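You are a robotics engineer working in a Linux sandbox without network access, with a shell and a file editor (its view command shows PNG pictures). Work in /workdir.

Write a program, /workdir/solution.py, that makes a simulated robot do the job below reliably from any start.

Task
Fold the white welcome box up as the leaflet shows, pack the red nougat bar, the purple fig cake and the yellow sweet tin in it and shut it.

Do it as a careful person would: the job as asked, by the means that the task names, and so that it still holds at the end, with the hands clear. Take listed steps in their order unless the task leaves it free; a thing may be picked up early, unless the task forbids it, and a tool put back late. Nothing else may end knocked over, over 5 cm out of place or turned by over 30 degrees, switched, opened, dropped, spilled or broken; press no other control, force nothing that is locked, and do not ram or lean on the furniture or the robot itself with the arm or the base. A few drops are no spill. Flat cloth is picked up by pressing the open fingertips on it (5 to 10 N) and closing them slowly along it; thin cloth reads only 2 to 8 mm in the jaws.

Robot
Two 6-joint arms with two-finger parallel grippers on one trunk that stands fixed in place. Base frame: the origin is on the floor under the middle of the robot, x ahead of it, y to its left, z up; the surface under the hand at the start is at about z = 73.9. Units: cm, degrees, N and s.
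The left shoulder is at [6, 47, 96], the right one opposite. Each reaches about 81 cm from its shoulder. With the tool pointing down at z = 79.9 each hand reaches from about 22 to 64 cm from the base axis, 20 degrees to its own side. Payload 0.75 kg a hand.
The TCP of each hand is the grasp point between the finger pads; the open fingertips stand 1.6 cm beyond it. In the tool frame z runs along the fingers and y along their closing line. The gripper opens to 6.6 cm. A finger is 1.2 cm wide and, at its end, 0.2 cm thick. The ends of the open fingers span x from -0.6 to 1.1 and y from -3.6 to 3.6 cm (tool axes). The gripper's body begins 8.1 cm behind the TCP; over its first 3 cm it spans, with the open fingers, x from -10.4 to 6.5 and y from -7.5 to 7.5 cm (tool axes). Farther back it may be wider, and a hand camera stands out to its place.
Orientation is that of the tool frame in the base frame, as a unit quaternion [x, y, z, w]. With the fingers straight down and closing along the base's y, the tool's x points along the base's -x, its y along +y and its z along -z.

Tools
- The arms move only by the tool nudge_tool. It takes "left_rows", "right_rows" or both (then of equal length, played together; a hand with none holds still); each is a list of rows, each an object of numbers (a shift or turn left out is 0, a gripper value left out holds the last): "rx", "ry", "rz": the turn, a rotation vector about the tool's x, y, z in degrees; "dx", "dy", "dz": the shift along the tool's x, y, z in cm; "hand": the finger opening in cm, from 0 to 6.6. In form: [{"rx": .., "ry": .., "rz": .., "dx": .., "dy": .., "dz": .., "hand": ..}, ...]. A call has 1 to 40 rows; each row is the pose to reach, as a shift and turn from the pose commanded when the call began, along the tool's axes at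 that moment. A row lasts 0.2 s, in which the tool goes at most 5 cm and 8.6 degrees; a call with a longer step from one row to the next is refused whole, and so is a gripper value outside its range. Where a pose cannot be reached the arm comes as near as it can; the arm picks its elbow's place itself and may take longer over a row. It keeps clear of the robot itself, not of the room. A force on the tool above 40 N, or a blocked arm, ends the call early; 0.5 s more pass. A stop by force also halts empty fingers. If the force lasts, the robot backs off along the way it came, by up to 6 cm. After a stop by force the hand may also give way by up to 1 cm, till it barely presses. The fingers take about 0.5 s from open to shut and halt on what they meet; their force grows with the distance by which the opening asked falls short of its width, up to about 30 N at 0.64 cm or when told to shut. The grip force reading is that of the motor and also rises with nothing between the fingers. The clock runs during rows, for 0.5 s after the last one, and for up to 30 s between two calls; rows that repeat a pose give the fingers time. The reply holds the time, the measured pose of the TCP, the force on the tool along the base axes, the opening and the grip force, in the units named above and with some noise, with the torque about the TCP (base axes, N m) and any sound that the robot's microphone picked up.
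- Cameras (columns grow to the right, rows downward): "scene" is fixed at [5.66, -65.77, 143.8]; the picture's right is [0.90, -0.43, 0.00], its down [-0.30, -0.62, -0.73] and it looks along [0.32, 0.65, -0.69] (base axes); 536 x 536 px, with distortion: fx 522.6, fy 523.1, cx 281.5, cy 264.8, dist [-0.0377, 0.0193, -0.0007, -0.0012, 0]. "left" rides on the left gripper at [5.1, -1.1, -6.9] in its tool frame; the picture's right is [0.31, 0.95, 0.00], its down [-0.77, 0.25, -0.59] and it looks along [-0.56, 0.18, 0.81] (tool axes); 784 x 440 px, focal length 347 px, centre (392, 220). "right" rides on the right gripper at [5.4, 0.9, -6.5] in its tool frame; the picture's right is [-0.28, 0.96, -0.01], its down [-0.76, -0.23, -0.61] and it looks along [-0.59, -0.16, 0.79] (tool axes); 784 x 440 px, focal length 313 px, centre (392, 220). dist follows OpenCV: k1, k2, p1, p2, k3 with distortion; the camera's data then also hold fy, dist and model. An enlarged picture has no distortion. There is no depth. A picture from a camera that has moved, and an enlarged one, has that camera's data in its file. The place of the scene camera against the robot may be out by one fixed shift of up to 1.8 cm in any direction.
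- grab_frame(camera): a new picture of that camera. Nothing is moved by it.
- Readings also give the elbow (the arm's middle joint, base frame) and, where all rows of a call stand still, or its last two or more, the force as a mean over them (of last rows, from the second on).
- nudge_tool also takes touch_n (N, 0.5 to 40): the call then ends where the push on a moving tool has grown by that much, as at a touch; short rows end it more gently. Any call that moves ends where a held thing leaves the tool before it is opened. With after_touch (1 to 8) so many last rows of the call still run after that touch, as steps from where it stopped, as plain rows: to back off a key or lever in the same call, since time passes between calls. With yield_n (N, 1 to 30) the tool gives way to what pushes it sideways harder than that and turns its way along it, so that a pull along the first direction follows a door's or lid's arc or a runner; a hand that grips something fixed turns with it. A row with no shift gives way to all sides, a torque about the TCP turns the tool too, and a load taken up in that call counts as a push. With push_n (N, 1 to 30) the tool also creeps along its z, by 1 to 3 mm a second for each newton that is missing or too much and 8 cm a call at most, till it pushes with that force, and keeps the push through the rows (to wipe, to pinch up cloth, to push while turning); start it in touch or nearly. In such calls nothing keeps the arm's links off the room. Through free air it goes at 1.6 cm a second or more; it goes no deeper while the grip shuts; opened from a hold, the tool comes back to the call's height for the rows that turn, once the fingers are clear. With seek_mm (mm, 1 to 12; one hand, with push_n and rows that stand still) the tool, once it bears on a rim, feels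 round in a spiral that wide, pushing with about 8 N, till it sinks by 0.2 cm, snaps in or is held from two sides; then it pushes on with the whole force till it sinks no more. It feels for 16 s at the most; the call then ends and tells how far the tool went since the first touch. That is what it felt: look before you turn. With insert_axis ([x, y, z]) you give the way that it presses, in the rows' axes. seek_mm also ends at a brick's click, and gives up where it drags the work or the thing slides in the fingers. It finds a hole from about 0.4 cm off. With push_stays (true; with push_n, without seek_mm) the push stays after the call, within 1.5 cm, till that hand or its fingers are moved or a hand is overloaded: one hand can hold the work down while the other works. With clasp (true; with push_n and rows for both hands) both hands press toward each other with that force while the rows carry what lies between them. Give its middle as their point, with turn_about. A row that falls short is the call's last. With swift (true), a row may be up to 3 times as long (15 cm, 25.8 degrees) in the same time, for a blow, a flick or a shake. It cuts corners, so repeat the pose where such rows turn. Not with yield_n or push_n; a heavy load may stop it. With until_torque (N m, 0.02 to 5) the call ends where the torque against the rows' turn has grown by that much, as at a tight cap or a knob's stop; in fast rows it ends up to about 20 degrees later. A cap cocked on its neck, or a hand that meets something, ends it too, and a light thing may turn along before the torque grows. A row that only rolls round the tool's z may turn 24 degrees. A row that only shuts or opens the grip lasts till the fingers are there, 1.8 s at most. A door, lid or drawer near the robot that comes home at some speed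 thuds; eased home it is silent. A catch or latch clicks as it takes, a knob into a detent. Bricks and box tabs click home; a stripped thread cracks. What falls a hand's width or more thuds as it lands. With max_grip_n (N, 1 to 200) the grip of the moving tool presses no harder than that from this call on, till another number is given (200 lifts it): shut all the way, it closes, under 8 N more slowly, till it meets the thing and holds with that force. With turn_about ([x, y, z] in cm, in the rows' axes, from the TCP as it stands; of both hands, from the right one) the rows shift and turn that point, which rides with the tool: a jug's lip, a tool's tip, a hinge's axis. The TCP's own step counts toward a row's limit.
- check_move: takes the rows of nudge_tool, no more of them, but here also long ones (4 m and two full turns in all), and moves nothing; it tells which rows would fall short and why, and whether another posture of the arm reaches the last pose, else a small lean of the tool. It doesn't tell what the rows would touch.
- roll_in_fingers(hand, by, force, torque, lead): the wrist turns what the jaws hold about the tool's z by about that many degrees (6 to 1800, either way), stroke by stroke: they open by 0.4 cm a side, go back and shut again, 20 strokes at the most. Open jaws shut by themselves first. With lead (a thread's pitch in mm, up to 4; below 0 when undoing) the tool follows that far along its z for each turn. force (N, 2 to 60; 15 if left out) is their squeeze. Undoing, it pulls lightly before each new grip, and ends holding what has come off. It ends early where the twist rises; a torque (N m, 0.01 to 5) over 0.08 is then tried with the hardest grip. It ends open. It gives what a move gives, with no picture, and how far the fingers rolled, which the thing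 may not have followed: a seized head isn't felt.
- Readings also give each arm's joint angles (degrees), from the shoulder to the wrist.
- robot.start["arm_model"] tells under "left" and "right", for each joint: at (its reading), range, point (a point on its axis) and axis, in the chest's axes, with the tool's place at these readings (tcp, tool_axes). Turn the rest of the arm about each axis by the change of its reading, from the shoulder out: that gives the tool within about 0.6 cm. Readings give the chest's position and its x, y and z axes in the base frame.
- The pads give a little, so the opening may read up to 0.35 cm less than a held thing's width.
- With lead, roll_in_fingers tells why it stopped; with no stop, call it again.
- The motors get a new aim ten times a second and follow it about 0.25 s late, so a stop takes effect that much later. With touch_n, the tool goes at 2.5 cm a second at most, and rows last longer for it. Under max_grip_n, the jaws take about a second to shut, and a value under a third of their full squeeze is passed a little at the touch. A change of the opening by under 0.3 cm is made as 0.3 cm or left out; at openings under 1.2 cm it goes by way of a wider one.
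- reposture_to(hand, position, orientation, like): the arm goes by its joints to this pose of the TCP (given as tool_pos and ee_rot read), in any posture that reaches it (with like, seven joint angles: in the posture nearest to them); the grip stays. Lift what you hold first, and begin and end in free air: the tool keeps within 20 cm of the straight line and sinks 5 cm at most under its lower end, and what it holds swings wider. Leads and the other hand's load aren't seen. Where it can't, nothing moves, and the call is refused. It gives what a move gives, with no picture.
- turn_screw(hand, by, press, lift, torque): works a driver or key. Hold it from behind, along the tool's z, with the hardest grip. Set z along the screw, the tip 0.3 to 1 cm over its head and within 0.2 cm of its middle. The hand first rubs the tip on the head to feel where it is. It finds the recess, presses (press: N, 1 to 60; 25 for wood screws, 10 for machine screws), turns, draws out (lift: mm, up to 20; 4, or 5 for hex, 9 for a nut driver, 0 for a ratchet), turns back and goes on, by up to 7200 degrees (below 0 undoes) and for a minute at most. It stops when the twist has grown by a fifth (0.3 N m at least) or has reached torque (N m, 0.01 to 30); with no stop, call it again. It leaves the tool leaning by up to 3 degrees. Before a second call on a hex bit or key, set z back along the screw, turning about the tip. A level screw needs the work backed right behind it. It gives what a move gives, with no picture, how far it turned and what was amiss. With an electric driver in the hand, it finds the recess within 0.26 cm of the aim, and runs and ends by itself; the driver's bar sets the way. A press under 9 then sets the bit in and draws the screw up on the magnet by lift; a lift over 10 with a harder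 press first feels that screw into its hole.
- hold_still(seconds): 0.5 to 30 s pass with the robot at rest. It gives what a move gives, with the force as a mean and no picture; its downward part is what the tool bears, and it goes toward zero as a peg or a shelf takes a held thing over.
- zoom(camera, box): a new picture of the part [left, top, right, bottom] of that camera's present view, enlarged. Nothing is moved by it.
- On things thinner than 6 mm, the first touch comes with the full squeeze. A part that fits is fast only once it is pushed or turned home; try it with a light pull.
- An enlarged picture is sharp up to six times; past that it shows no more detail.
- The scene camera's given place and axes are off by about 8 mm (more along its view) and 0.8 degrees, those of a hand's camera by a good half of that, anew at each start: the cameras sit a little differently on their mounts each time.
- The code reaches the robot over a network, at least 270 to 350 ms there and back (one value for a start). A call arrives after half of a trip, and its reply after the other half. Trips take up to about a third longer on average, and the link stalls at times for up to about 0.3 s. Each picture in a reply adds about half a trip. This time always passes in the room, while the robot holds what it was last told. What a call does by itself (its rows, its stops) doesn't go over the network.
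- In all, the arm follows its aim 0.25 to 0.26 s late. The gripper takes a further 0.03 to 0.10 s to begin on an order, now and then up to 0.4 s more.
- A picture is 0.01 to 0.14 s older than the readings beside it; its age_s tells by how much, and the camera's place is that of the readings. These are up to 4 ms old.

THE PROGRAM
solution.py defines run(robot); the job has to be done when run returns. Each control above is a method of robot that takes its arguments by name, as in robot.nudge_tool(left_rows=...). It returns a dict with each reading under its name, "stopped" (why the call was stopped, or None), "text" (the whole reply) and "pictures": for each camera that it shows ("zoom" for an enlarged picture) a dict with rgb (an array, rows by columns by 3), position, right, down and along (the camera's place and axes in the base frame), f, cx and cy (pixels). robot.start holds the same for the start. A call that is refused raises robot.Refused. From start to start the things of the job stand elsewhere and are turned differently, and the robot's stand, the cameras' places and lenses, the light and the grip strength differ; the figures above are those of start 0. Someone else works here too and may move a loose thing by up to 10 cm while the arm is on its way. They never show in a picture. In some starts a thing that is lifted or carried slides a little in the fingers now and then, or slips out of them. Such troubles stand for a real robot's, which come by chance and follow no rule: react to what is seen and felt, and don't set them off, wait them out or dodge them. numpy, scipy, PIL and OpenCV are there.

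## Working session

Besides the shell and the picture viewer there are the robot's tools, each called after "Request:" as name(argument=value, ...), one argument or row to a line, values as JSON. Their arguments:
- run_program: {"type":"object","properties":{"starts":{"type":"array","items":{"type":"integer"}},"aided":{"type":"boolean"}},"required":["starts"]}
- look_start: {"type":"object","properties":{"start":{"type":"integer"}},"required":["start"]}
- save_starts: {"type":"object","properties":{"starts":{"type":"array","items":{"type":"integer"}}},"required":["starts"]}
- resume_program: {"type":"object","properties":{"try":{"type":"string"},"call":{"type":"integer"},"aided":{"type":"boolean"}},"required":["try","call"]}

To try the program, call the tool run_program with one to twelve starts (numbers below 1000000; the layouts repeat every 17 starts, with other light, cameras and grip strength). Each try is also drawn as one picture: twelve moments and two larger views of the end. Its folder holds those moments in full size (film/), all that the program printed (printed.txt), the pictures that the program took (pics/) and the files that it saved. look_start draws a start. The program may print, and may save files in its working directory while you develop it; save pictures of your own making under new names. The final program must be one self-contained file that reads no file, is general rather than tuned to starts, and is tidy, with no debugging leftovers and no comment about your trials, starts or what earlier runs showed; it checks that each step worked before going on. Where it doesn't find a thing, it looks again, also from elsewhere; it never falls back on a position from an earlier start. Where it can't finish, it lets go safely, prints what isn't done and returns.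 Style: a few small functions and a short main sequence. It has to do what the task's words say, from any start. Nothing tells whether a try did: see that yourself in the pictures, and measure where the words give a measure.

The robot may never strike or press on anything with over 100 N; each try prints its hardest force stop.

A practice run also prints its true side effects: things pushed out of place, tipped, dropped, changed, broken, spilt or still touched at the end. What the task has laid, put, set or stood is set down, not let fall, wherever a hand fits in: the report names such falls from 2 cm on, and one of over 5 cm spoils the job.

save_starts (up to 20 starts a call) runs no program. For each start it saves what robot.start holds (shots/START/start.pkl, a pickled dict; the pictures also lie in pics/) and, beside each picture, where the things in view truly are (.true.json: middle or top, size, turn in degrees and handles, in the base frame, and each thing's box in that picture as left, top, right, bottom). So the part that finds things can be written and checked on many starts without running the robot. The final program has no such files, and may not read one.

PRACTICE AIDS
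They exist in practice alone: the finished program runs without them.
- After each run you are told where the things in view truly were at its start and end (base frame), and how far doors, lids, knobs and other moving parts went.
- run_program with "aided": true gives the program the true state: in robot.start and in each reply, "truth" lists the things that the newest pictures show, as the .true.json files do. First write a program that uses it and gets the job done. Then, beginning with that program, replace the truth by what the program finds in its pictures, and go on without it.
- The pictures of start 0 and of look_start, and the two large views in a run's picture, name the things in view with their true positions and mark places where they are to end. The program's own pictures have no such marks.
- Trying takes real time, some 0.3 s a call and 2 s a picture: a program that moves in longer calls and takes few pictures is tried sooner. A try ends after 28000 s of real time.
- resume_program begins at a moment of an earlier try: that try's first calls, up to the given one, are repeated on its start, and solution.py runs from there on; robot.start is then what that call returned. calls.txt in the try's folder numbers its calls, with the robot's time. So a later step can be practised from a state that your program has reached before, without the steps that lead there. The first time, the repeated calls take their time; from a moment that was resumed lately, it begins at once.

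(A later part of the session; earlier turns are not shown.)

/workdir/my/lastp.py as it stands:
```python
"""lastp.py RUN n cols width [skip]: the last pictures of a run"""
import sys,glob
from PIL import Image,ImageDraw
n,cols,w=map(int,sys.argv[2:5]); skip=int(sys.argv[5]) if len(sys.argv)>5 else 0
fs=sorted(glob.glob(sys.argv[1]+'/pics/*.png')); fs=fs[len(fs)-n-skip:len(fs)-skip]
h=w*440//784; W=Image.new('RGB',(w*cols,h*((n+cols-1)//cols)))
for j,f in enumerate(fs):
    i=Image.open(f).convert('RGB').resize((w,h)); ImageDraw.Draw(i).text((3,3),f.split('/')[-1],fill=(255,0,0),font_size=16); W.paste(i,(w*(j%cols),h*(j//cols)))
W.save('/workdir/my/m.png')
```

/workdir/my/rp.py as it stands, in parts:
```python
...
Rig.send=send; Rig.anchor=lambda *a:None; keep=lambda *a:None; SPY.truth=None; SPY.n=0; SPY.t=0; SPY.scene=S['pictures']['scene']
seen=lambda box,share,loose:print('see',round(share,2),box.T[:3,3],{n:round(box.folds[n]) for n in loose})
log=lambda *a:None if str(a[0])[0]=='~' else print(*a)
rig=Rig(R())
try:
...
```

```bash
cd /workdir; sed -n 327,551p src/f_fold.py; cat my/tev.py
```

```text
def hold_sides(rig, box):
    """Lay the right fingers across the back ears and draw them down and together, which sets both sides upright."""
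    y = -2.6 - 2 * cos(box.folds['back ear+']) - 2 * cos(box.folds['back ear-'])
    closing = np.interp(min(box.folds['side+'], box.folds['side-']), [72, 79], [3.6, 2.6])
    keys = [Key(box.T @ pose(aim([0, cos(40), -sin(40)], UP), [0, y + t * (-2.1 - y), 4.4 - 1.2 * t]),
                OPEN - closing * t, -(3 + 15 * t) * UP) for t in np.linspace(0, 1, 10)]
    rig.travel('right', [shifted(keys[0].T, UP)], OPEN, box.level(9))
    rig.move(speed=0.3, right=keys)
    return keys[::-2]


def straighten_back_ears(rig, box):
    start, end = (box.T @ pose(aim([0, 0.2, -1], UP), [0, y, 1.3]) for y in (-13, -8.6))
    rig.travel('right', [start, end], OPEN, box.level(7))
    rig.move(speed=1, right=[end, end, start])


def press_tabs(rig, box, x=-1, meanwhile=None):
    """Press on the top of the front wall with the right hand; the left keeps away unless it has something to do meanwhile."""
    T = box.T @ pose(aim([0.25, 0.1, -1], [-0.3, 1, 0]), [x, 8.1, 5.4])
    above, aside = shifted(T, UP), shifted(T, [0, -12, 2])
    if not meanwhile:
        withdraw(rig, box, 'left', 32)
    rig.travel('right', [aside, T], 0, box.level(7))
    rig.move(speed=0.3, rest=3, right=[Key(above, speed=2)] + [Key(T, push=-force * UP) for force in range(0, 29, 2)])
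    st(rig, box, 'press')  # DEV
    if meanwhile:
        meanwhile()
        st(rig, box, 'let go')  # DEV
    rig.move(right=[Key(T, push=-12 * UP), T, above, aside])


def roll_front(rig, box):
    """Take the inner wall over the ears and down, squeeze the double wall shut and press its tabs into their slots."""
    def over(a):                                # the front wall must not bear on the ears while the inner one passes them
        return np.interp(a, [45, 80, 125, 160], [88, 85, 85, 89]), a, 5, min(3, (180 - a) / 20)

    def astride(y, z, grip, tilt=0):
        return Key(box.T @ pose(aim([0, -sin(tilt), -cos(tilt)], [-1, 0, 0]), [5, y, z]), grip)

    def work_tabs_in():
        for _ in range(3):
            if rig.clicks == clicks:
                rig.move(left=[astride(8.3, 0.7, 1.4)] * 5 + [astride(8.3, 0.7, 0)] * 7)
                st(rig, box, 'work')  # DEV
        rig.move(rest=5, options={'max_grip_n': 200}, left=astride(8.2, 1, 3))

    hook, clicks = max(box.folds['top'] + box.folds['inner'], 29), rig.clicks
    if hook < 70:                               # the front wall is raised by its hook, else from behind
        steps = np.linspace([box.folds['front'] - 10, hook - 5, 5, 0], over(1.35 * hook), 5)
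        keys = [on_inner_wall(box, *step) for step in [*steps, *map(over, np.linspace(1.35 * hook, 105, 8))]]
        keys.insert(0, Key(shifted(keys[0].T, [0, 2.5, 0]), keys[0].grip))
    else:
        keys = [astride(11, 4.7, OPEN, 35), astride(6, 5, OPEN, 35), on_inner_wall(box, 90, 105, 5, 0)]
    letting_go = hold_sides(rig, box)
    rig.travel('left', [key.T for key in keys[::3]] + [astride(8, 1, 0).T], keys[0].grip, box.level(12))
    rig.move(speed=1, left=keys)
    st(rig, box, 'roll')  # DEV
    rig.move(right=letting_go)                  # the sides must give, for the inner wall to pass between them
    st(rig, box, 'roll')  # DEV
    rig.move(speed=1, left=[on_inner_wall(box, *over(a)) for a in range(110, 161, 5)])
    st(rig, box, 'rolled')  # DEV
    if rig.arms['left'].lag[2] > 1.2:
        raise Stopped('the inner wall is caught')
    for _ in range(6):                          # rocking the hand walks the tabs along the floor
        rig.move(rest=3, left=[astride(8.3, 0.7, 0, tilt) for tilt in (-3, -3, 1, 6, 11, 11, 5, 0)])
        st(rig, box, 'squeeze')  # DEV
        if rig.arms['left'].width < 1:
            break
    rig.move(options={'max_grip_n': 8}, left=astride(8.3, 0.7, 0))
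    press_tabs(rig, box, -6, work_tabs_in)
    straighten_back_ears(rig, box)
    rig.move(left=astride(8.2, 8, 3))


ROLLED = dict.fromkeys(['front', 'top', 'inner', 'side+', 'side-', 'front ear+', 'front ear-'], 90)


def fold_front(rig, box):
    """Raise the front wall, roll the inner wall over the ears and press on it until its tabs have clicked."""
    clicks, flat = rig.clicks, {name: box.folds[name] for name in ROLLED}
    sprung = [{**flat, 'front': front, 'top': 0.6 * hook, 'inner': 0.4 * hook}
              for front in range(0, 66, 4) for hook in (range(26, 111, 12) if front > 35 else [0])]

    def locked():
        look(rig, box, HANDS, sprung + [ROLLED], angles('back ear+', 60, 100), angles('back ear-', 60, 100))
        return box.folds['front'] > 80 and rig.clicks > clicks

    def stroke():
        if box.folds['top'] + box.folds['inner'] < 45:
            place(rig, box, 36, -11)
            raise_front(rig, box)
            look(rig, box, HANDS, sprung)
        if box.folds['front'] > 80:
            press_tabs(rig, box)
        elif box.folds['front'] > 35:
            place(rig, box, 36.5, -4)
            roll_front(rig, box)

    repeat(rig, stroke, locked, 7, 'the front wall does not lock')
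    press_tabs(rig, box)
    box.folds.update(ROLLED)
    look(rig, box, HANDS)


def crease_lid_panel(rig, box, name, top, wanted):
    """Fold a wing or the flap in while the lid lies on the table and the left hand holds the box."""
    x, *crease = {'wing+': (32, -23, 4.43, -1), 'wing-': (40.5, -23, 4.43, 1), 'flap': (36, 0, 4.27, -1)}[name]

    def stroke():
        held = take_front(rig, box, x, -5)
        rig.move(speed=1, left=[held(8), held(0)])      # off the table, the box settles in the grip
        look(rig, box, ['right'])
        if box.folds[name] < 29:
            prise(rig, box, name, *crease, held=held)
            look(rig, box, ['right'], angles(name, 0, 54))
        if box.folds[name] >= 29:
            overfold(rig, box, name, *crease, top, 45 if top < 150 else 33)
        leave_front(rig)

    def folded():
        look(rig, box, HANDS, angles(name, 0, min(0.62 * top, 99)))
        return box.folds[name] >= wanted

    repeat(rig, stroke, folded, 6, 'the wings and the flap are not all folded in')


def crease_lid(rig, box):
    for name, top, wanted in (('wing+', 140, 65), ('flap', 106, 42), ('wing-', 130, 65), ('wing-', 176, 90), ('wing+', 176, 90)):
        crease_lid_panel(rig, box, name, top, wanted)


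def behind_lid(box, a, beyond=0.):
    """Key frame of the right hand with its fingertips on the outside of the lid, which has been turned by an angle."""
    back, along = min(0.72 * a, 90), np.interp(a, [70, 125], [13, 10.5]) + beyond
    point = apply(box.panel('lid', {'back': back, 'lid': a - back}), [0, -13.75 - along, -0.5])
    return Key(pose(box.T[:3, :3] @ aim([0, np.interp(a, [50, 100], [1, 1.6]), -1], UP), point), OPEN)


LID_PLACE = (37, -1)
RAISED = [{'back': back, 'lid': lid} for back in range(0, 52, 3) for lid in range(0, back + 4, 3)]
AJAR = [{'back': back, 'lid': lid} for back in range(48, 89, 5) for lid in range(20, back, 5)]


def fetch(rig, box):
    """Slide the box by its front wall to where both hands reach the lid."""
    take_front(rig, box, *LID_PLACE)
    leave_front(rig)
    look(rig, box, HANDS)


def raise_lid(rig, box):
    """Tip the box sideways so that the right hand gets under the lid, and bend the back wall and the lid up."""
    def stroke():
        fetch(rig, box)
        T, edge = take_side(rig, box, 'left', -1, 0.65, 0.9), box.T @ pose(p=[8.3, 0, 0])
        tipped = edge @ pose(rot(y=20)) @ inv(edge) @ T
        rig.travel('right', [behind_lid(box, 4, 8).T] + [behind_lid(box, a).T for a in (5, 60, 115)], OPEN, box.level(8))
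        rig.move(speed=1, left=tipped)
        rig.move(speed=1, right=[behind_lid(box, 4, 2), behind_lid(box, 16)],
                 left=[tipped, Key(shifted(T, -0.4 * UP), 0, -15 * UP)])
        rig.move(right=[behind_lid(box, a) for a in range(25, 116, 15)])
        log('lid up', peek(rig, 'left', 'back', 'lid'))  # DEV
        rig.move(right=[behind_lid(box, a) for a in range(100, 24, -15)] + [behind_lid(box, 25, 12)])
        leave_side(rig, box, 'left')

    def raised():
        look(rig, box, HANDS, RAISED)
        return box.folds['back'] + box.folds['lid'] > 27

    repeat(rig, stroke, raised, 3, 'the back wall and the lid are not raised')


def over_flap(box, lid, flap, down=0., inward=0.):
    """Key frame of the left hand with one fingertip on the lid and the other on its flap."""
    folds = {'back': 90, 'lid': lid, 'flap': flap}
    a, b = apply(box.panel('lid', folds), [0, -26.7, -HALF]), apply(box.panel('flap', folds), [0, -33.25, -HALF])
    x, y = box.T[:3, 0], box.T[:3, 1]
    return Key(pose(aim(np.cross(b - a, x), -x), (a + b) / 2), norm(b - a) - inward / 15, -down * UP - inward * y)


def tuck_flap(rig, box):
    """The right hand backs the box while the left bends the flap in behind the front wall and presses the lid down."""
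    backing = box.T @ pose(aim([0, 0.85, -1], UP), [0, -9.4, 3.6])
    on_top = box.T @ pose(aim([0, 0.08, -1], [-1, 0, 0]), [0, 6.8, 5.5])
    steps = ((69, 60, 3, 0), (69, 75, 3, 2), (70, 90, 3, 3), (71, 107, 3, 3), (78, 107, 4, 3))
    rig.travel('left', [over_flap(box, *a).T for a in ((60, 45), (69, 45), (78, 105), (90, 40))], OPEN, box.level(15))
    rig.move(speed=0.4, left=over_flap(box, 69, 48, 3))
    rig.move(right=[shifted(rig.arms['right'].target, [0, -2, 1.5]), shifted(backing, [0, -2, 4]),
                    shifted(backing, [0, -1.5, 0]), Key(backing, speed=0.5)])
    log('backed', peek(rig, 'left', 'back', 'lid', 'flap', 'wing+', 'wing-'))  # DEV
    rig.move(speed=0.6, left=[over_flap(box, *step) for step in steps],
             right=[Key(backing, push=0.7 * step[3] * box.T[:3, 1]) for step in steps])
    log('tucked', peek(rig, 'left', 'back', 'lid', 'flap', 'wing+', 'wing-'))  # DEV
    rig.move(speed=0.5, right=backing,
             left=[over_flap(box, 79, 80, 4), over_flap(box, 83, 45, 6), Key(on_top, 5.4, -8 * UP), Key(on_top, 5.4, -14 * UP)])
    log('pressed', peek(rig, 'left', 'back', 'lid', 'flap', 'wing+', 'wing-'))  # DEV
    rig.move(speed=0.5, left=[on_top, shifted(on_top, 4 * UP)], right=shifted(backing, [0, -2, 2]))


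def shut_lid(rig, box):
    """Bring the lid over, which slides its wings in between the sides, and tuck its flap in."""
    def stroke():
        start = box.folds['back'] + box.folds['lid'] - 12
        keys = [behind_lid(box, a) for a in np.linspace(start, max(start, 130), 8)]
        if start < 110:
            take_side(rig, box, 'left', 3, 0.85, 2.9)
        rig.travel('right', [behind_lid(box, start, 8 * (start < 70)).T] + [key.T for key in keys], OPEN, box.level(8))
        rig.move(right=keys)
        if start < 110:
            leave_side(rig, box, 'left', 12)
        rig.move(speed=1, right=[behind_lid(box, a) for a in (140, 150, 158)])
        log('leaning', peek(rig, 'left', 'back', 'lid', 'flap', 'wing+', 'wing-'), (rig.arms['right'].tip_pose() - rig.arms['right'].target)[:3, 3])  # DEV
        if rig.arms['right'].lag[2] > 1.5:
            raise Stopped('the lid is caught')
        tuck_flap(rig, box)

    def shut():
        look(rig, box, HANDS, RAISED + AJAR + [{'back': 88, 'lid': 94, 'flap': 86}])
        return box.folds['back'] + box.folds['lid'] > 177

    look(rig, box, HANDS, RAISED)
    if norm(box.T[:2, 3] - LID_PLACE) > 4:
        fetch(rig, box)
    repeat(rig, stroke, shut, 3, 'the lid does not stay shut')
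"""tev.py RUNDIR.. : rerun the tracker on recorded tracks, list the bad ones"""
exec(open('/workdir/my/trk.py').read())
import multiprocessing as mp
cv2.setNumThreads(1)
SH=[0]
def seen(box,share,loose): SH[0]=share
_cf=choose_folds
def choose_folds(box,*a): _cf(box,*a); SH[1:]=[dict(box.folds)]
def work(r):
    views=views_of(r); box=Box(r['before'][0]); loose=[n for g in r['groups'] for n in g[0]]
    box.folds={**r['before'][1],**{n:a for n,a in r['t'].items() if n not in loose and abs(a-r['before'][1][n])>8}}
    t0=time.time(); ok=track(box,views,r['groups'],[]); names=[n for n in loose if n in r['t'] or n=='back']
    T={**box.folds,**{n:r['full'][n] for n in names}}
    return r['d'],r['n'],ok,SH[0],np.r_[box.T[:2,3]-r['b']['centre'][:2],wrap(rotvec(box.T)[2]-r['b']['yaw']+180)] if r['b'] else np.full(3,np.nan),fold_err(box.folds,T,names) if names else 0,' '.join('%s=%.0f>%.0f/%.0f'%(n,SH[1][n],box.folds[n],T[n]) for n in names if abs(box.folds[n]-T[n])>4),time.time()-t0
R=[]
for d in sys.argv[1:]:
    rs=loadtracks(d); known={}
    for r in rs: known.update(r['t']); r['full']=dict(known)
    for a,b in zip(rs[::-1][1:],rs[::-1]):
        if 'back' not in a['t'] and a['t'].get('lid',0)>3: a['full']['back']=min(b['full']['back'],31)
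    R+=rs
with mp.Pool(2) as p: O=p.map(work,R,1)
for d in sys.argv[1:]:
    o=[x for x in O if x[0]==d]; E=np.array([x[4] for x in o]); m=np.nanmedian(E,0)
    print(d,len(o),'pose sd',np.nanstd(np.clip(E-m,-2,2),0),'fold',round(np.mean([min(x[5],3) for x in o]),2),'share',np.percentile([x[3] for x in o],[0,5,50]),'t',round(np.mean([x[7] for x in o]),1))
    for x in o:
        if not x[2] or x[5]>1 or norm((x[4]-m)[:2])>.5: print('  ',x[1],round(x[3],2),x[4]-m,round(x[5],1),x[6])
```

```bash
cd /workdir && cat src/g_sweets.py
```

```text
# ---------------------------------------------------------------- the sweets

class Sweet:
    """A thing to pack: its size, the bounds of its warmth and greenness, its place in the box and where it was seen."""

    def __init__(self, name, length, width, colour, berth):
        self.name, self.length, self.width, self.colour = name, length, width, colour
        self.berth, self.at = pose(rot(z=berth[2]), [*berth[:2], HALF]), None
        self.turns = range(0, 360, 15 if length == width else 180)
        ring = [(cos(a), sin(a)) for a in self.turns] if length == width else list(product((-1, 1), (-1, 1)))
        self.corners = np.array([(x * length / 2, y * width / 2, z) for x, y in ring for z in (0, 1.95)])

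    @property
    def outline(self):
        return np.float32(apply(self.at, self.corners)[:, :2])

    def distance(self, T):
        """How far the sweet's outline is from that at another pose."""
        return norm(self.outline[:, None] - apply(T, self.corners)[:, :2], axis=2).min(1).max()

    def gap(self, T, opening):
        """How far the fingertips of a hand at some pose are from the sweet."""
        tips = apply(T, list(product((-0.6, 0.6), (-opening / 2, opening / 2), [0])))[:, :2]
        return -max(cv2.pointPolygonTest(cv2.convexHull(self.outline), tip.tolist(), True) for tip in tips)


SWEETS = [Sweet('red nougat bar', 11, 3.8, ((0.5, -3), (3, -0.1)), (0, -3.6, 0)),
          Sweet('purple fig cake', 7, 4.8, ((-3, -3), (0.45, -0.2)), (-2.9, 2.6, 90)),
          Sweet('yellow sweet tin', 5.4, 5.4, ((0.6, 0.15), (3, 3)), (3.3, 2.3, 0))]
FAR = 68                                        # from the shoulder, for a hand to take a sweet
LOOKOUTS = [((30, 38, 36), (37, 38)), ((30, 15, 36), (35, 12)), ((41, 21, 34), (55, 16)), ((42, 38, 36), (50, 38)),
            ((28, 26, 36), (30, 26)), ((26, 8, 28), (30, -2)), ((38, 14, 28), (50, 0))]


def view_from(rig, hand, eye, target, z):
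    """A picture taken from a point above the table toward one on it."""
    arm = rig.arms[hand]
    camera = pose(aim(np.subtract([*target, 0], eye), [-1, 0, 0]) @ rot(z=90), eye + z * UP)
    rig.travel(hand, [camera @ inv(arm.mount) @ pose(p=arm.tip)], OPEN, z + 11)
    return rig.view(hand)


def look_for(rig, sweets, z, lookouts, at_least=1):
    """Look from one place after another until some sweets are found; returns the views."""
    missing, views = set(sweets), []
    for eye, target in lookouts:
        views.append(view_from(rig, 'left', eye, target, z))
        for sweet in SWEETS:
            T = find_sweet(views[-1], sweet, z)
            if T is not None:
                sweet.at = shifted(T, (z - T[2, 3]) * UP)
                missing.discard(sweet)
        if not missing and len(views) >= at_least:
            return views
    raise Failed('the ' + ' and the '.join(sweet.name for sweet in missing) + ' cannot be found')


def plan_grip(arm, sweet, goals):
    """The plainest opening and poses in which to take a sweet clear of the others and to set it down at one of some goals."""
    def workable(poses):
        return [(T, q) for T in filter(clears_trunk, poses) for q, room in [arm.posture_for([shifted(T, 8 * UP), T])] if room > 8]

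    off_middle = (0, 0.9, -0.9, 1.8, -1.8) if sweet.length > sweet.width else [0]     # farther out it swings in the grip
    skews = [a for a in (0, 12, -12, 24, -24, 36, -36) if sweet.width / cos(a) < 5.6]
    ways = product((0, 12, -12, 24, -24, 35, -35), (0, 10, -10), skews, off_middle, (0, 0.3, 0.6, 9))
    for lean, tilt, skew, along, crowding in sorted(ways, key=lambda way: np.abs(way) @ [1, 3, 1.5, 25, 100]):
        R, opening = aim(-UP, [1, 0, 0]) @ rot(y=lean) @ rot(x=tilt), min(sweet.width / cos(skew) + 1.8, OPEN)
        grip = pose(R, UP + R[:, 2] / R[2, 2] * (0.55 * abs(sin(lean)) + 2.8 * abs(sin(tilt)) - 0.55))
        takes = [sweet.at @ pose(rot(z=turn)) @ pose(rot(z=skew), [along, 0, 0]) @ grip for turn in sweet.turns]
        takes = workable(T for T in takes if all(other.gap(T, opening) > 1.1 - crowding for other in SWEETS if other is not sweet))
        puts = takes and workable(goal @ pose(rot(z=turn)) @ pose(p=[along, 0, 0]) @ grip for goal in goals for turn in (0, 180))
        if puts:
            log('~grip', sweet.name, lean, tilt, skew, along, crowding)  # DEV
            take, put = min(product(takes, puts), key=lambda pair: norm(pair[0][1] - pair[1][1]))
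            return opening, take[0], put[0]
    raise Failed(f'the {sweet.name} is out of reach')


def approach(rig, hand, sweet, goals):
    """Bring a hand over a sweet, following it if it has moved; returns the grip, or None if it does not show."""
    z = sweet.at[2, 3]
    for above in (5.5, 5.5, 9, 14):
        opening, take, put = plan_grip(rig.arms[hand], sweet, goals)
        rig.travel(hand, [shifted(take, above * UP), take], OPEN, z + 11)
        now = find_sweet(rig.view(hand), sweet, z)
        log('take', sweet.name, sweet.at[:2, 3], now is not None and (now - sweet.at)[:3, 3], '->', put[:2, 3])  # DEV
        if now is not None:
            if sweet.distance(now) < 2.2:
                return opening, shifted(take, np.clip((now - sweet.at)[:3, 3], [-3, -3, -0.25], [3, 3, 0.4])), put
            sweet.at = shifted(now, (z - now[2, 3]) * UP)
    return None


def move_sweet(rig, hand, sweet, goals):
    """Take a sweet gently to one of some poses, unless it is missed or slips out."""
    arm, grip = rig.arms[hand], approach(rig, hand, sweet, goals)
    if grip is None:
        return
    opening, take, put = grip
    rig.move(speed=1, **{hand: [Key(shifted(take, 2.5 * UP), opening), take]})
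    rig.move(rest=8, options={'max_grip_n': 4.5}, **{hand: Key(take, 0)})
    log('gripped', arm.width, rig.reply[hand + '_grip_force'], (arm.tip_pose() - take)[:3, 3])  # DEV
    rig.carrying = True
    goal = min(goals, key=lambda goal: abs(goal[:3, 0] @ put[:3, 1]))
    for T, end in ((shifted(put, 0.1 * UP), goal), (take, sweet.at)):     # if the way is barred, it goes back to where it was
        with suppress(Stopped):
            if abs(arm.width - sweet.width) < 0.7:
                rig.travel(hand, [shifted(T, 2 * UP), T], 0, sweet.at[2, 3] + 13)
                rig.move(speed=0.6, **{hand: T})
                sweet.at = end
            break
    rig.carrying, arm.grip, T = False, arm.width, arm.tip_pose()
    rig.move(options={'max_grip_n': 200}, **{hand: [Key(T, arm.width + 0.9)] * 3 + [shifted(T, 6 * UP)]})


def out_of_the_way(points):
    """How far points lie outside the part of the table that the folding needs."""
    x, y = points[..., 0], points[..., 1]
    return np.maximum(y - 25, np.minimum(x - 48, y - 14))


def set_aside(rig, sweet, grid, room):
    """Take a sweet to a bare spot out of the way; one that is too far for the left hand is brought nearer by the right."""
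    def reach(hand, points=grid):
        return norm(points[..., :2] - rig.arms[hand].shoulder[:2], axis=-1)

    def goals(room, handy):
        merit = np.minimum(room, sweet.length / 3 + 3.3) - 0.02 * norm(grid[..., :2] - [33, 30], axis=2)
        spot = grid[np.unravel_index((merit * (handy & (grid[..., 0] > 28))).argmax(), merit.shape)]
        return [pose(rot(z=turn), spot) for turn in range(0, 180, 30)]

    if reach('left', sweet.at[:3, 3]) < max(FAR, reach('right', sweet.at[:3, 3])):
        move_sweet(rig, 'left', sweet, goals(np.minimum(room, out_of_the_way(grid)), reach('left') < 58))
    else:
        stand_by(rig, 'left')
        move_sweet(rig, 'right', sweet, goals(room, (reach('left') < FAR - 2) & (reach('right') < 66)))
        stand_by(rig, 'right')


def clear_table(rig, z):
    """Set those sweets aside that lie where the box is to be folded."""
    for _ in range(10):
        views = look_for(rig, SWEETS, z, LOOKOUTS, 3)
        in_the_way = [sweet for sweet in SWEETS if out_of_the_way(sweet.outline).min() < -1 or sweet.at[0, 3] < 26]
        if not in_the_way:
            return
        try:
            set_aside(rig, in_the_way[0], *bare_table(views, z))
        except Stopped:
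            let_go(rig)
    raise Failed('the sweets cannot be set aside')


def pack_sweet(rig, box, sweet):
    def stroke():
        move_sweet(rig, 'left', sweet, [box.T @ sweet.berth])

    def packed():
        look(rig, box, ['left'])
        x, y = box.T[:2, 3]
        look_for(rig, [sweet], box.level(-HALF), [((x - 4, y + 7, 24), (x + 4, y))] + LOOKOUTS)
        log('packed', sweet.name, round(sweet.distance(box.T @ sweet.berth), 2))  # DEV
        return sweet.distance(box.T @ sweet.berth) < 1.3

    if not packed():
        repeat(rig, stroke, packed, 8, f'the {sweet.name} is not in its place in the box')


def pack(rig, box):
    for sweet in SWEETS:
        pack_sweet(rig, box, sweet)
```

```bash
cd /workdir && cat my/trk.py; ls -d runs/*/tracks.pkl | wc -l; ls runs/*/tracks.pkl | sed 's/runs.//; s/.tracks.pkl//' | tr '\n' ' '; echo; tail -75 runs/100_start635/calls.txt | sed 's/ s nudge_tool//; s/ s grab_frame/ G/; s/ s reposture_to/ R/' | tr '\n' ';'; nproc
```

```text
exec(open('/workdir/my/env.py').read())
def loadtracks(d):
    V={v[0]:v for v in loadviews(d)}; out=[]; known={}
    with open(d+'/tracks.pkl','rb') as f:
        while True:
            try: n,k,before,groups,t,b=pickle.load(f)
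            except EOFError: break
            if all(c in V for c in range(n-k+1,n+1)):
                out.append(dict(d=d,n=n,V=[V[c] for c in range(n-k+1,n+1)],before=before,groups=groups,t=t,b=b))
    return out
def views_of(r): return [View(loadpic(v[2]),v[3]) for v in r['V']]
CORN=[np.c_[PANELS[n][3],np.zeros(len(PANELS[n][3]))] for n in NAMES]
def fold_err(a,b,names):
    A,B=panel_frames(a),panel_frames(b)
    return max(norm(apply(A[i],CORN[i])-apply(B[i],CORN[i]),axis=1).max() for i in [NAMES.index(n) for n in names])
95
069_start1 069_start12 069_start3 069_start5 070_start1 071_start0 071_start10 071_start12 071_start2 071_start3 071_start4 071_start8 071_start9 072_start0 072_start10 072_start11 072_start12 072_start13 072_start14 072_start4 072_start6 072_start7 073_start0 073_start11 073_start12 073_start13 073_start14 073_start15 073_start16 073_start6 074_start103 074_start104 074_start105 074_start107 074_start108 074_start109 074_start110 074_start111 074_start112 074_start113 074_start115 074_start116 075_start104 075_start108 075_start110 075_start111 075_start119 075_start120 075_start122 075_start123 075_start130 075_start131 075_start134 075_start135 077_start204 077_start206 077_start207 077_start208 078_start204 078_start212 078_start213 078_start214 078_start215 078_start216 078_start217 078_start218 078_start219 078_start220 078_start221 078_start224 086_start310 087_start310 088_start206 088_start310 088_start320 088_start321 088_start322 088_start323 088_start324 088_start325 088_start326 088_start329 088_start330 088_start331 090_start310 094_start401 094_start409 094_start411 094_start500 094_start520 094_start554 099_start605 099_start607 099_start619 099_start620 
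657 1755.8;658 1759.8;659 1764.8;660 1767.5;661 1769.4;662 1771.8;663 1774.3;664 1774.6 G;665 1778.7;666 1779.1 G;667 1783.4;668 1783.8 G;669 1788.3;670 1788.6 G;671 1792.4;672 1795.0;673 1795.4 G;674 1798.2;675 1802.5;676 1806.4;677 1808.3;678 1810.6;679 1814.0;680 1817.0;681 1819.4;682 1819.7 G;683 1824.5;684 1824.9 G;685 1829.0;686 1829.4 G;687 1834.2;688 1834.5 G;689 1838.3;690 1838.7 G;691 1842.7;692 1845.5;693 1845.9 G;694 1848.8;695 1852.3;696 1858.0;697 1859.9;698 1862.2;699 1865.5;700 1867.2;701 1867.5 G;702 1872.3;703 1872.7 G;704 1877.0;705 1878.7;706 1879.0 G;707 1879.7 G;708 1885.7;709 1889.2;710 1892.1;711 1894.2;712 1897.6;713 1900.6;714 1902.9;715 1908.8;716 1911.9;717 1914.2;718 1917.8;719 1920.0;720 1922.5;721 1926.5;722 1930.2;723 1934.2;724 1938.1;725 1941.4;726 1943.4;727 1947.1;728 1950.1;729 1952.3;730 1952.7 G;731 1953.3 G;2
```

```bash
cd /workdir && python3 my/lastp.py runs/100_start635 20 5 384
```

```text
(no output)
```

View /workdir/my/m.png

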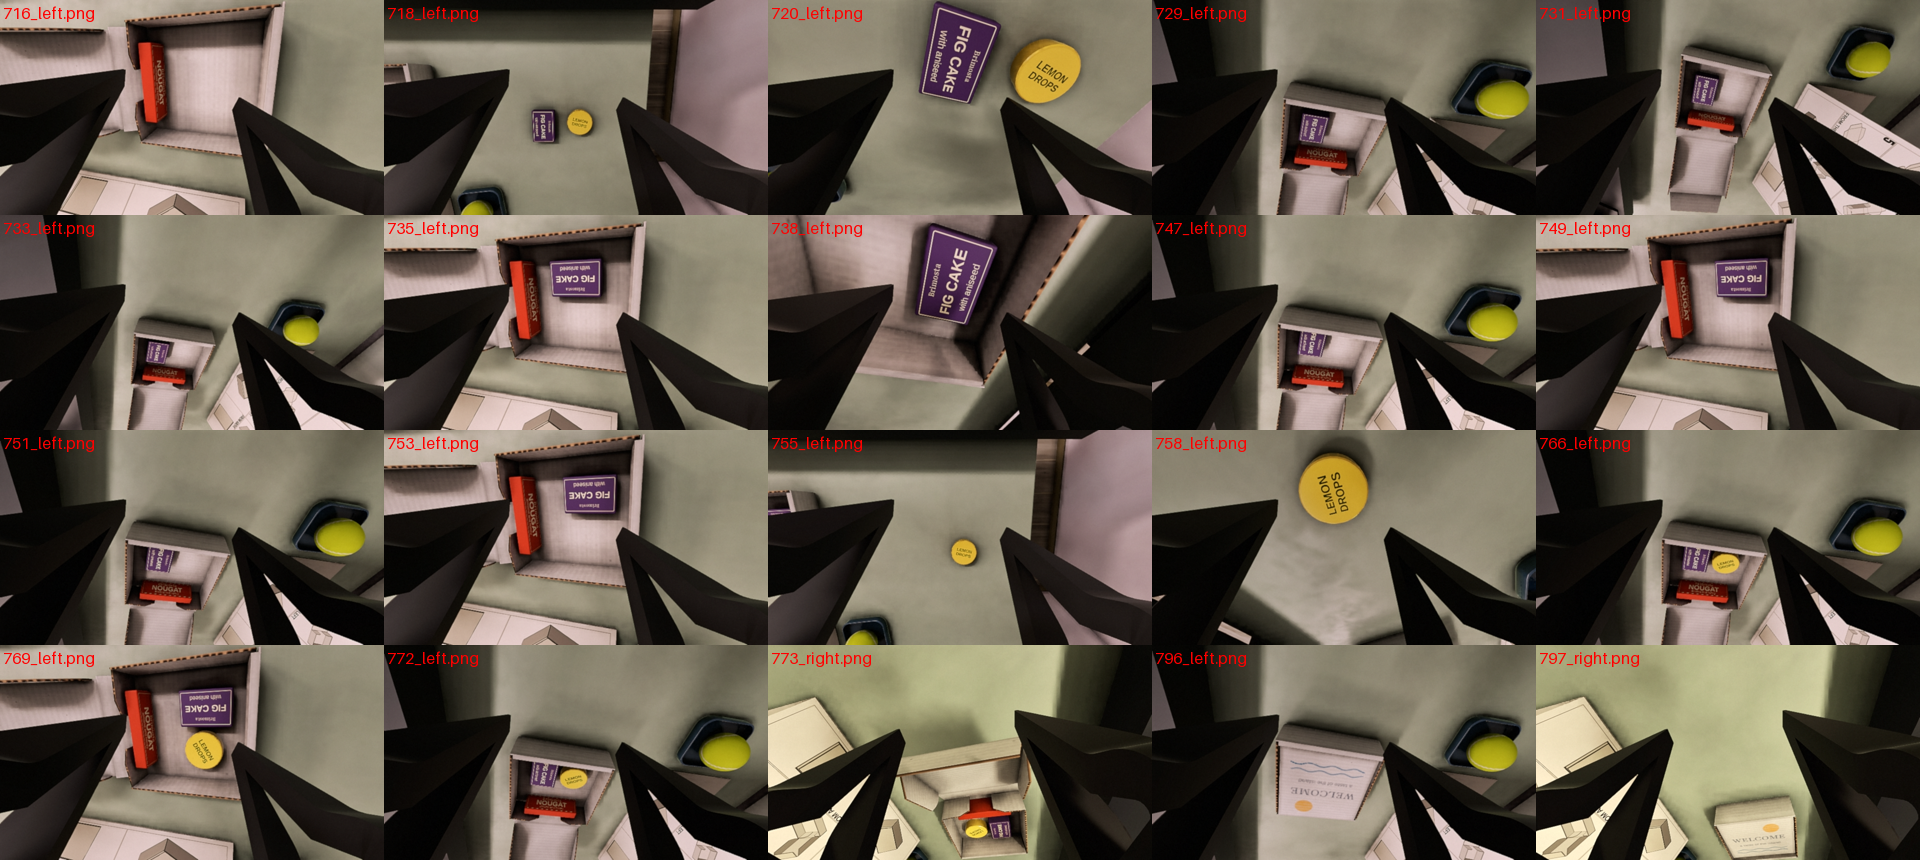

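```bash
cd /workdir && python3 my/lastp.py runs/100_start635 12 4 480 19; sed -n 615,657p runs/100_start635/calls.txt | sed 's/ s nudge_tool//; s/ s grab_frame/ G/; s/ s reposture_to/ R/' | tr '\n' ';'
```

```text
615 1665.5 G;616 1669.9;617 1670.2 G;618 1674.7;619 1675.1 G;620 1679.0;621 1682.3;622 1684.6;623 1685.0 G;624 1687.8;625 1688.4 G;626 1690.9;627 1691.3 G;628 1693.6;629 1693.9 G;630 1697.9;631 1699.8;632 1700.2 G;633 1704.5;634 1704.8 G;635 1709.1;636 1709.5 G;637 1715.2;638 1715.6 G;639 1719.6;640 1720.0 G;641 1722.9;642 1723.3 G;643 1725.9;644 1726.3 G;645 1730.5;646 1730.8 G;647 1735.1;648 1735.5 G;649 1739.8;650 1740.3 G;651 1744.8;652 1745.1 G;653 1748.9;654 1749.3 G;655 1752.5;656 1753.0 G;657 1755.8;
```

View /workdir/my/m.png

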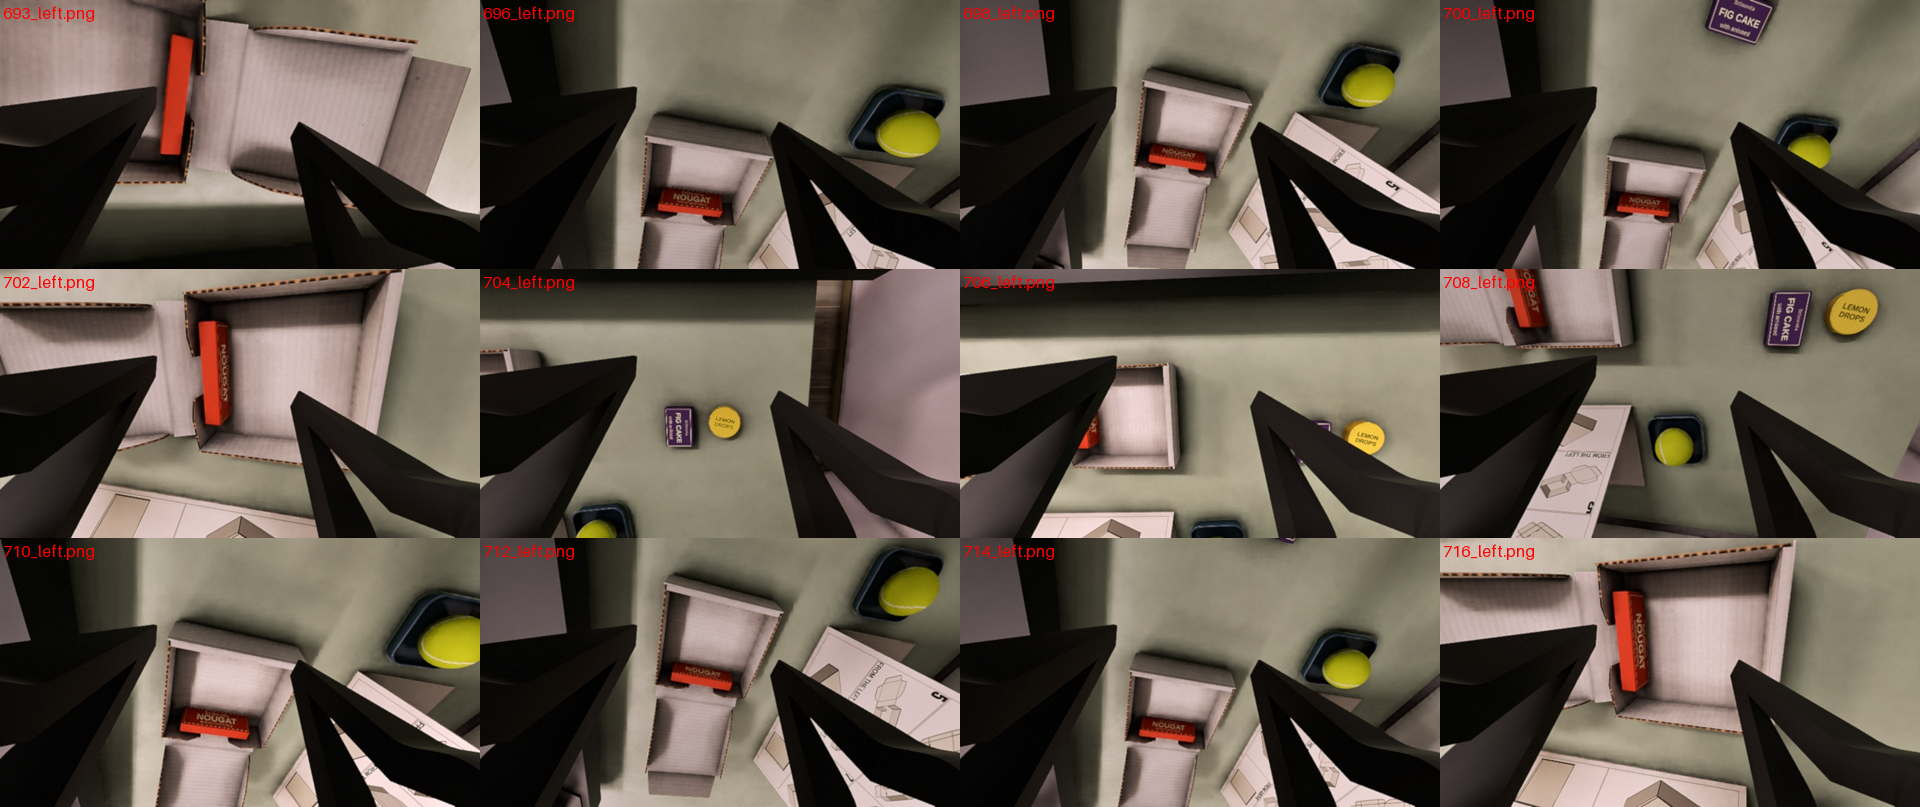

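```bash
cd /workdir && python3 my/lastp.py runs/100_start635 25 5 384 30; sed -n 560,615p runs/100_start635/calls.txt | sed 's/ s nudge_tool//; s/ s grab_frame/ G/; s/ s reposture_to/ R/' | tr '\n' ';'
```

```text
560 1520.4;561 1520.8 G;562 1521.3 G;563 1526.9;564 1530.0;565 1532.9;566 1535.0;567 1538.5;568 1541.6;569 1544.2;570 1546.6;571 1550.3;572 1555.0;573 1560.4;574 1563.0;575 1566.5;576 1569.6;577 1571.9;578 1575.2;579 1578.6;580 1580.8;581 1581.2 G;582 1581.8 G;583 1586.2;584 1586.6 G;585 1591.3;586 1591.6 G;587 1595.4;588 1595.9 G;589 1600.5;590 1601.0 G;591 1603.8;592 1607.6;593 1612.7;594 1615.2;595 1617.7;596 1619.9;597 1623.7;598 1625.3;599 1625.7 G;600 1630.6;601 1631.0 G;602 1634.7;603 1637.8;604 1639.8;605 1640.2 G;606 1642.8;607 1646.6;608 1650.8;609 1652.8;610 1655.2;611 1658.8;612 1660.4;613 1660.8 G;614 1665.1;615 1665.5 G;
```

View /workdir/my/m.png

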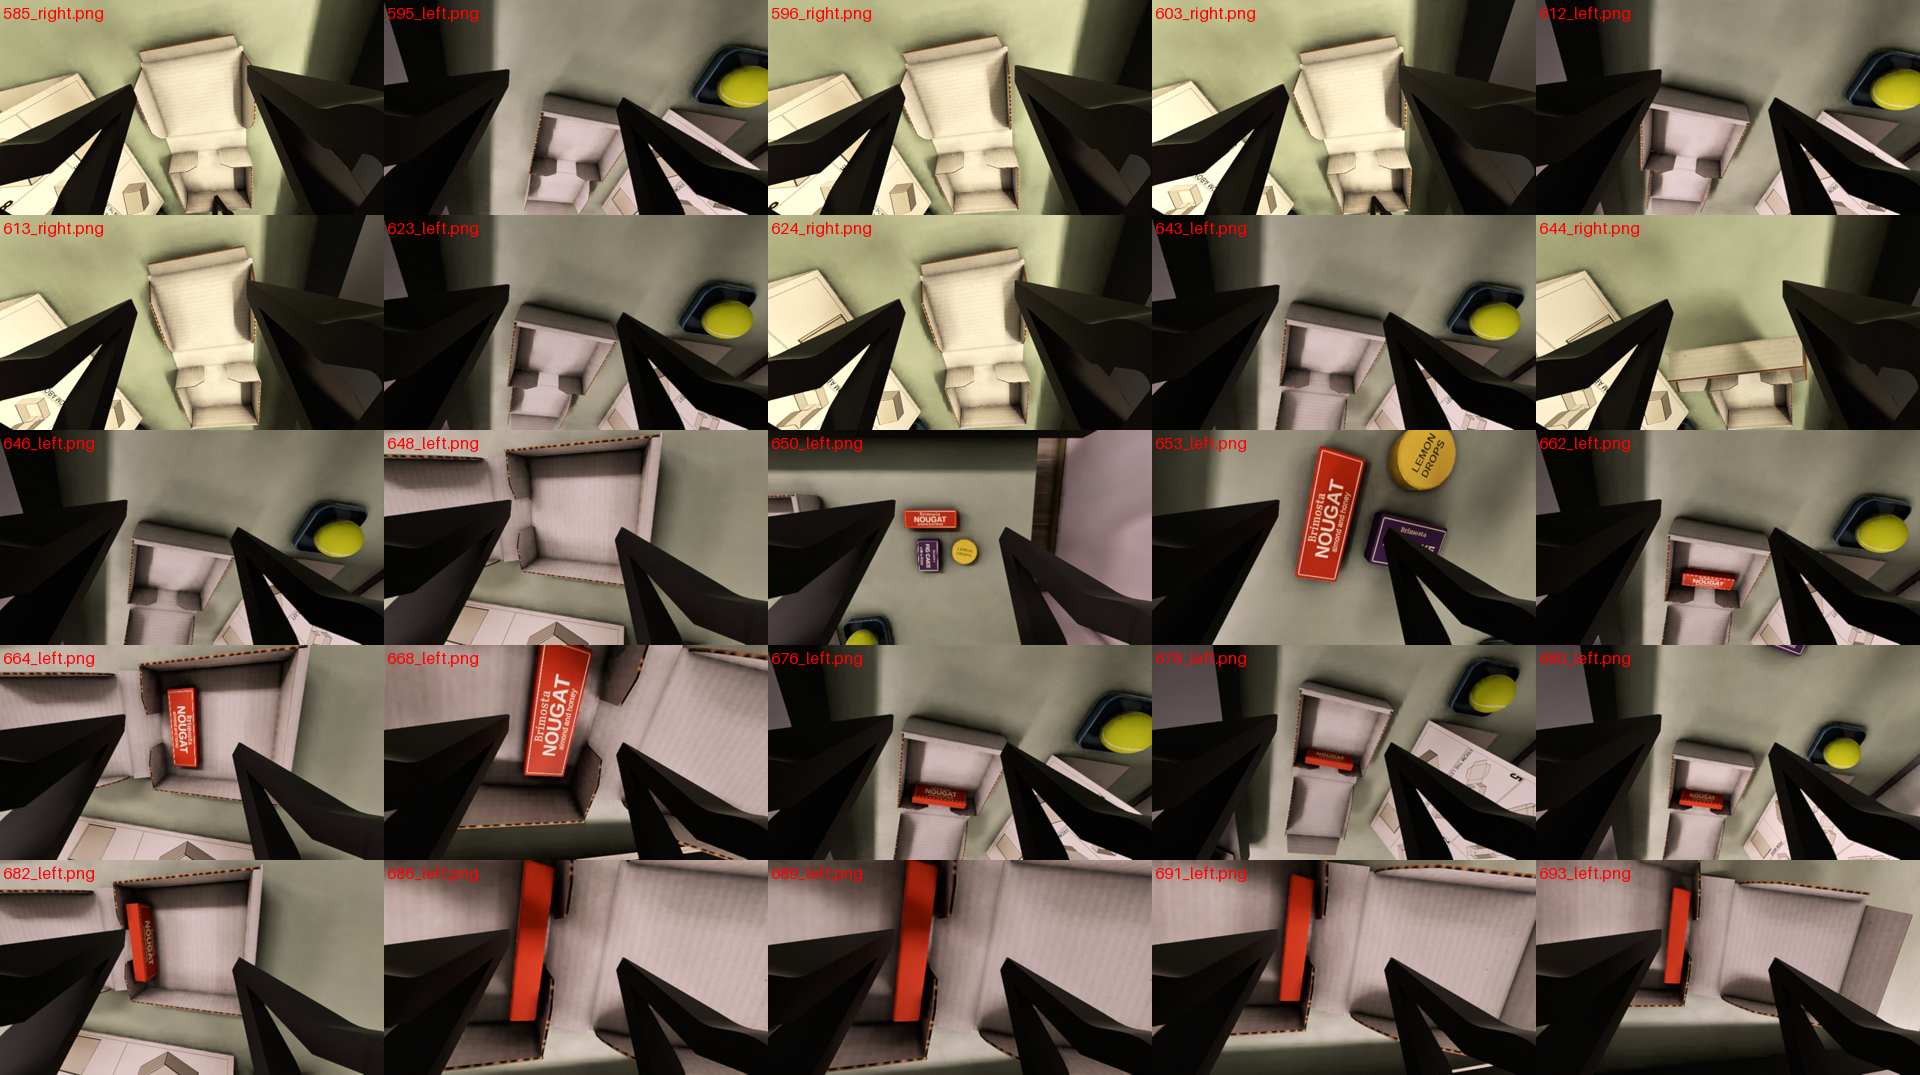

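```bash
cd /workdir && sed -e 's/^rig=Rig(R())/_pt=press_tabs\ndef press_tabs(rig,*a):\n    rig.clicks+=1; _pt(rig,*a)\nrig=Rig(R())/' -e "s/log=lambda \*a:None if str(a\[0\])\[0\]=='~' else print(\*a)/log=lambda *a:None if str(a[0])[0]=='~' else print(*a)/" -e "s/print('see',round(share,2),box.T\[:3,3\]/print('see',files[0][-14:] if files else '',round(share,2),box.T[:3,3],round(rotvec(box.T)[2],1)/" my/rp.py > my/rp2.py && python3 my/rp2.py runs/100_start635 635 797 2>&1 | tail -62
```

```text
see /603_right.png 0.59 [40.47 -4.89 74.12] 0.6 {'wing-': 98}
see s/612_left.png 0.64 [32.34 -4.63 74.12] 0.2 {}
over wing+ 176  2.2853113987405558 [-0.5, 0.3, 0.8]
see s/623_left.png 0.61 [32.3  -4.66 74.12] 0.3 {'wing+': 97}
see s/643_left.png 0.58 [36.37 -1.27 74.12] -0.4 {}
lid up 
see s/646_left.png 0.57 [36.9  -0.49 74.12] 1.0 {'back': 31, 'lid': 3}
see s/648_left.png 0.42 [36.89 -1.71 74.12] 1.4 {}
packed red nougat bar 41.1
take red nougat bar [32.97 31.92] [ 0.06 -0.28 -0.13] -> [37.12 -5.31]
gripped 3.8 0.1 [-0.  0.  0.]
see s/664_left.png 0.41 [36.94 -4.67 74.12] 2.9 {}
packed red nougat bar 2.96
take red nougat bar [37.17 -5.33] [-0.13 -0.03  0.31] -> [37.11 -8.25]
gripped 3.8 0.1 [-0.  0.  0.]
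see s/678_left.png 0.33 [36.88 -3.75 74.12] 1.7 {}
see s/678_left.png 0.33 [36.87 -3.74 74.12] 1.6 {}
see s/680_left.png 0.3 [36.99 -2.22 74.12] 1.5 {}
see s/680_left.png 0.3 [36.99 -2.21 74.12] 1.5 {}
see s/682_left.png 0.38 [36.61 -0.86 74.12] 1.1 {}
packed red nougat bar 5.33
take red nougat bar [37.47 -9.67] False -> [36.61 -4.43]
take red nougat bar [37.47 -9.67] False -> [36.61 -4.43]
take red nougat bar [37.47 -9.67] False -> [36.61 -4.43]
take red nougat bar [37.47 -9.67] False -> [36.61 -4.43]
see s/698_left.png 0.36 [36.95 -4.84 74.12] 2.9 {}
see s/698_left.png 0.36 [36.95 -4.84 74.12] 2.9 {}
see s/700_left.png 0.34 [36.72 -0.86 74.12] 1.3 {}
see s/700_left.png 0.33 [36.72 -0.87 74.12] 1.3 {}
see s/702_left.png 0.32 [36.75 -2.97 74.12] 1.5 {}
see s/702_left.png 0.35 [36.93 -5.51 74.12] 2.5 {}
packed red nougat bar 0.79
see s/712_left.png 0.34 [36.88 -3.53 74.12] 1.7 {}
see s/712_left.png 0.34 [36.88 -3.53 74.12] 1.7 {}
see s/714_left.png 0.3 [37.   -2.02 74.12] 1.5 {}
see s/714_left.png 0.29 [37.   -2.02 74.12] 1.5 {}
see s/716_left.png 0.31 [36.82 -2.66 74.12] 1.4 {}
packed purple fig cake 30.94
take purple fig cake [41.14 30.78] [-0.24  0.31 -0.25] -> [33.86 -0.13]
gripped 4.8 0.1 [0. 0. 0.]
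see s/731_left.png 0.34 [36.83 -4.34 74.12] 3.0 {}
see s/731_left.png 0.35 [36.83 -4.34 74.12] 3.0 {}
see s/733_left.png 0.29 [36.86 -2.5  74.12] 2.0 {}
see s/733_left.png 0.29 [36.86 -2.5  74.12] 2.0 {}
see s/735_left.png 0.43 [36.43 -0.75 74.12] 1.4 {}
packed purple fig cake 2.34
take purple fig cake [33.72 -0.53] [-0.19  0.38 -0.08] -> [33.47  1.78]
gripped 4.8 0.1 [-0.  0.  0.]
see s/749_left.png 0.44 [36.18 -0.71 74.12] 2.6 {}
packed purple fig cake 0.42
see s/753_left.png 0.43 [36.17 -0.76 74.12] 2.6 {}
packed yellow sweet tin 37.21
take yellow sweet tin [40.   38.89] [-0.04 -0.04 -0.05] -> [39.36  1.69]
gripped 5.4 0.1 [0. 0. 0.]
see s/769_left.png 0.45 [36.2  -0.75 74.12] 2.7 {}
packed yellow sweet tin 0.1
see s/796_left.png 0.56 [36.26 -0.79 74.12] 3.0 {'back': 27, 'lid': -1}
leaning  [0. 0. 0.]
backed 
tucked 
pressed 
see  0.55 [36.08  1.51 74.12] 3.2 {'back': 87, 'lid': 95}
```

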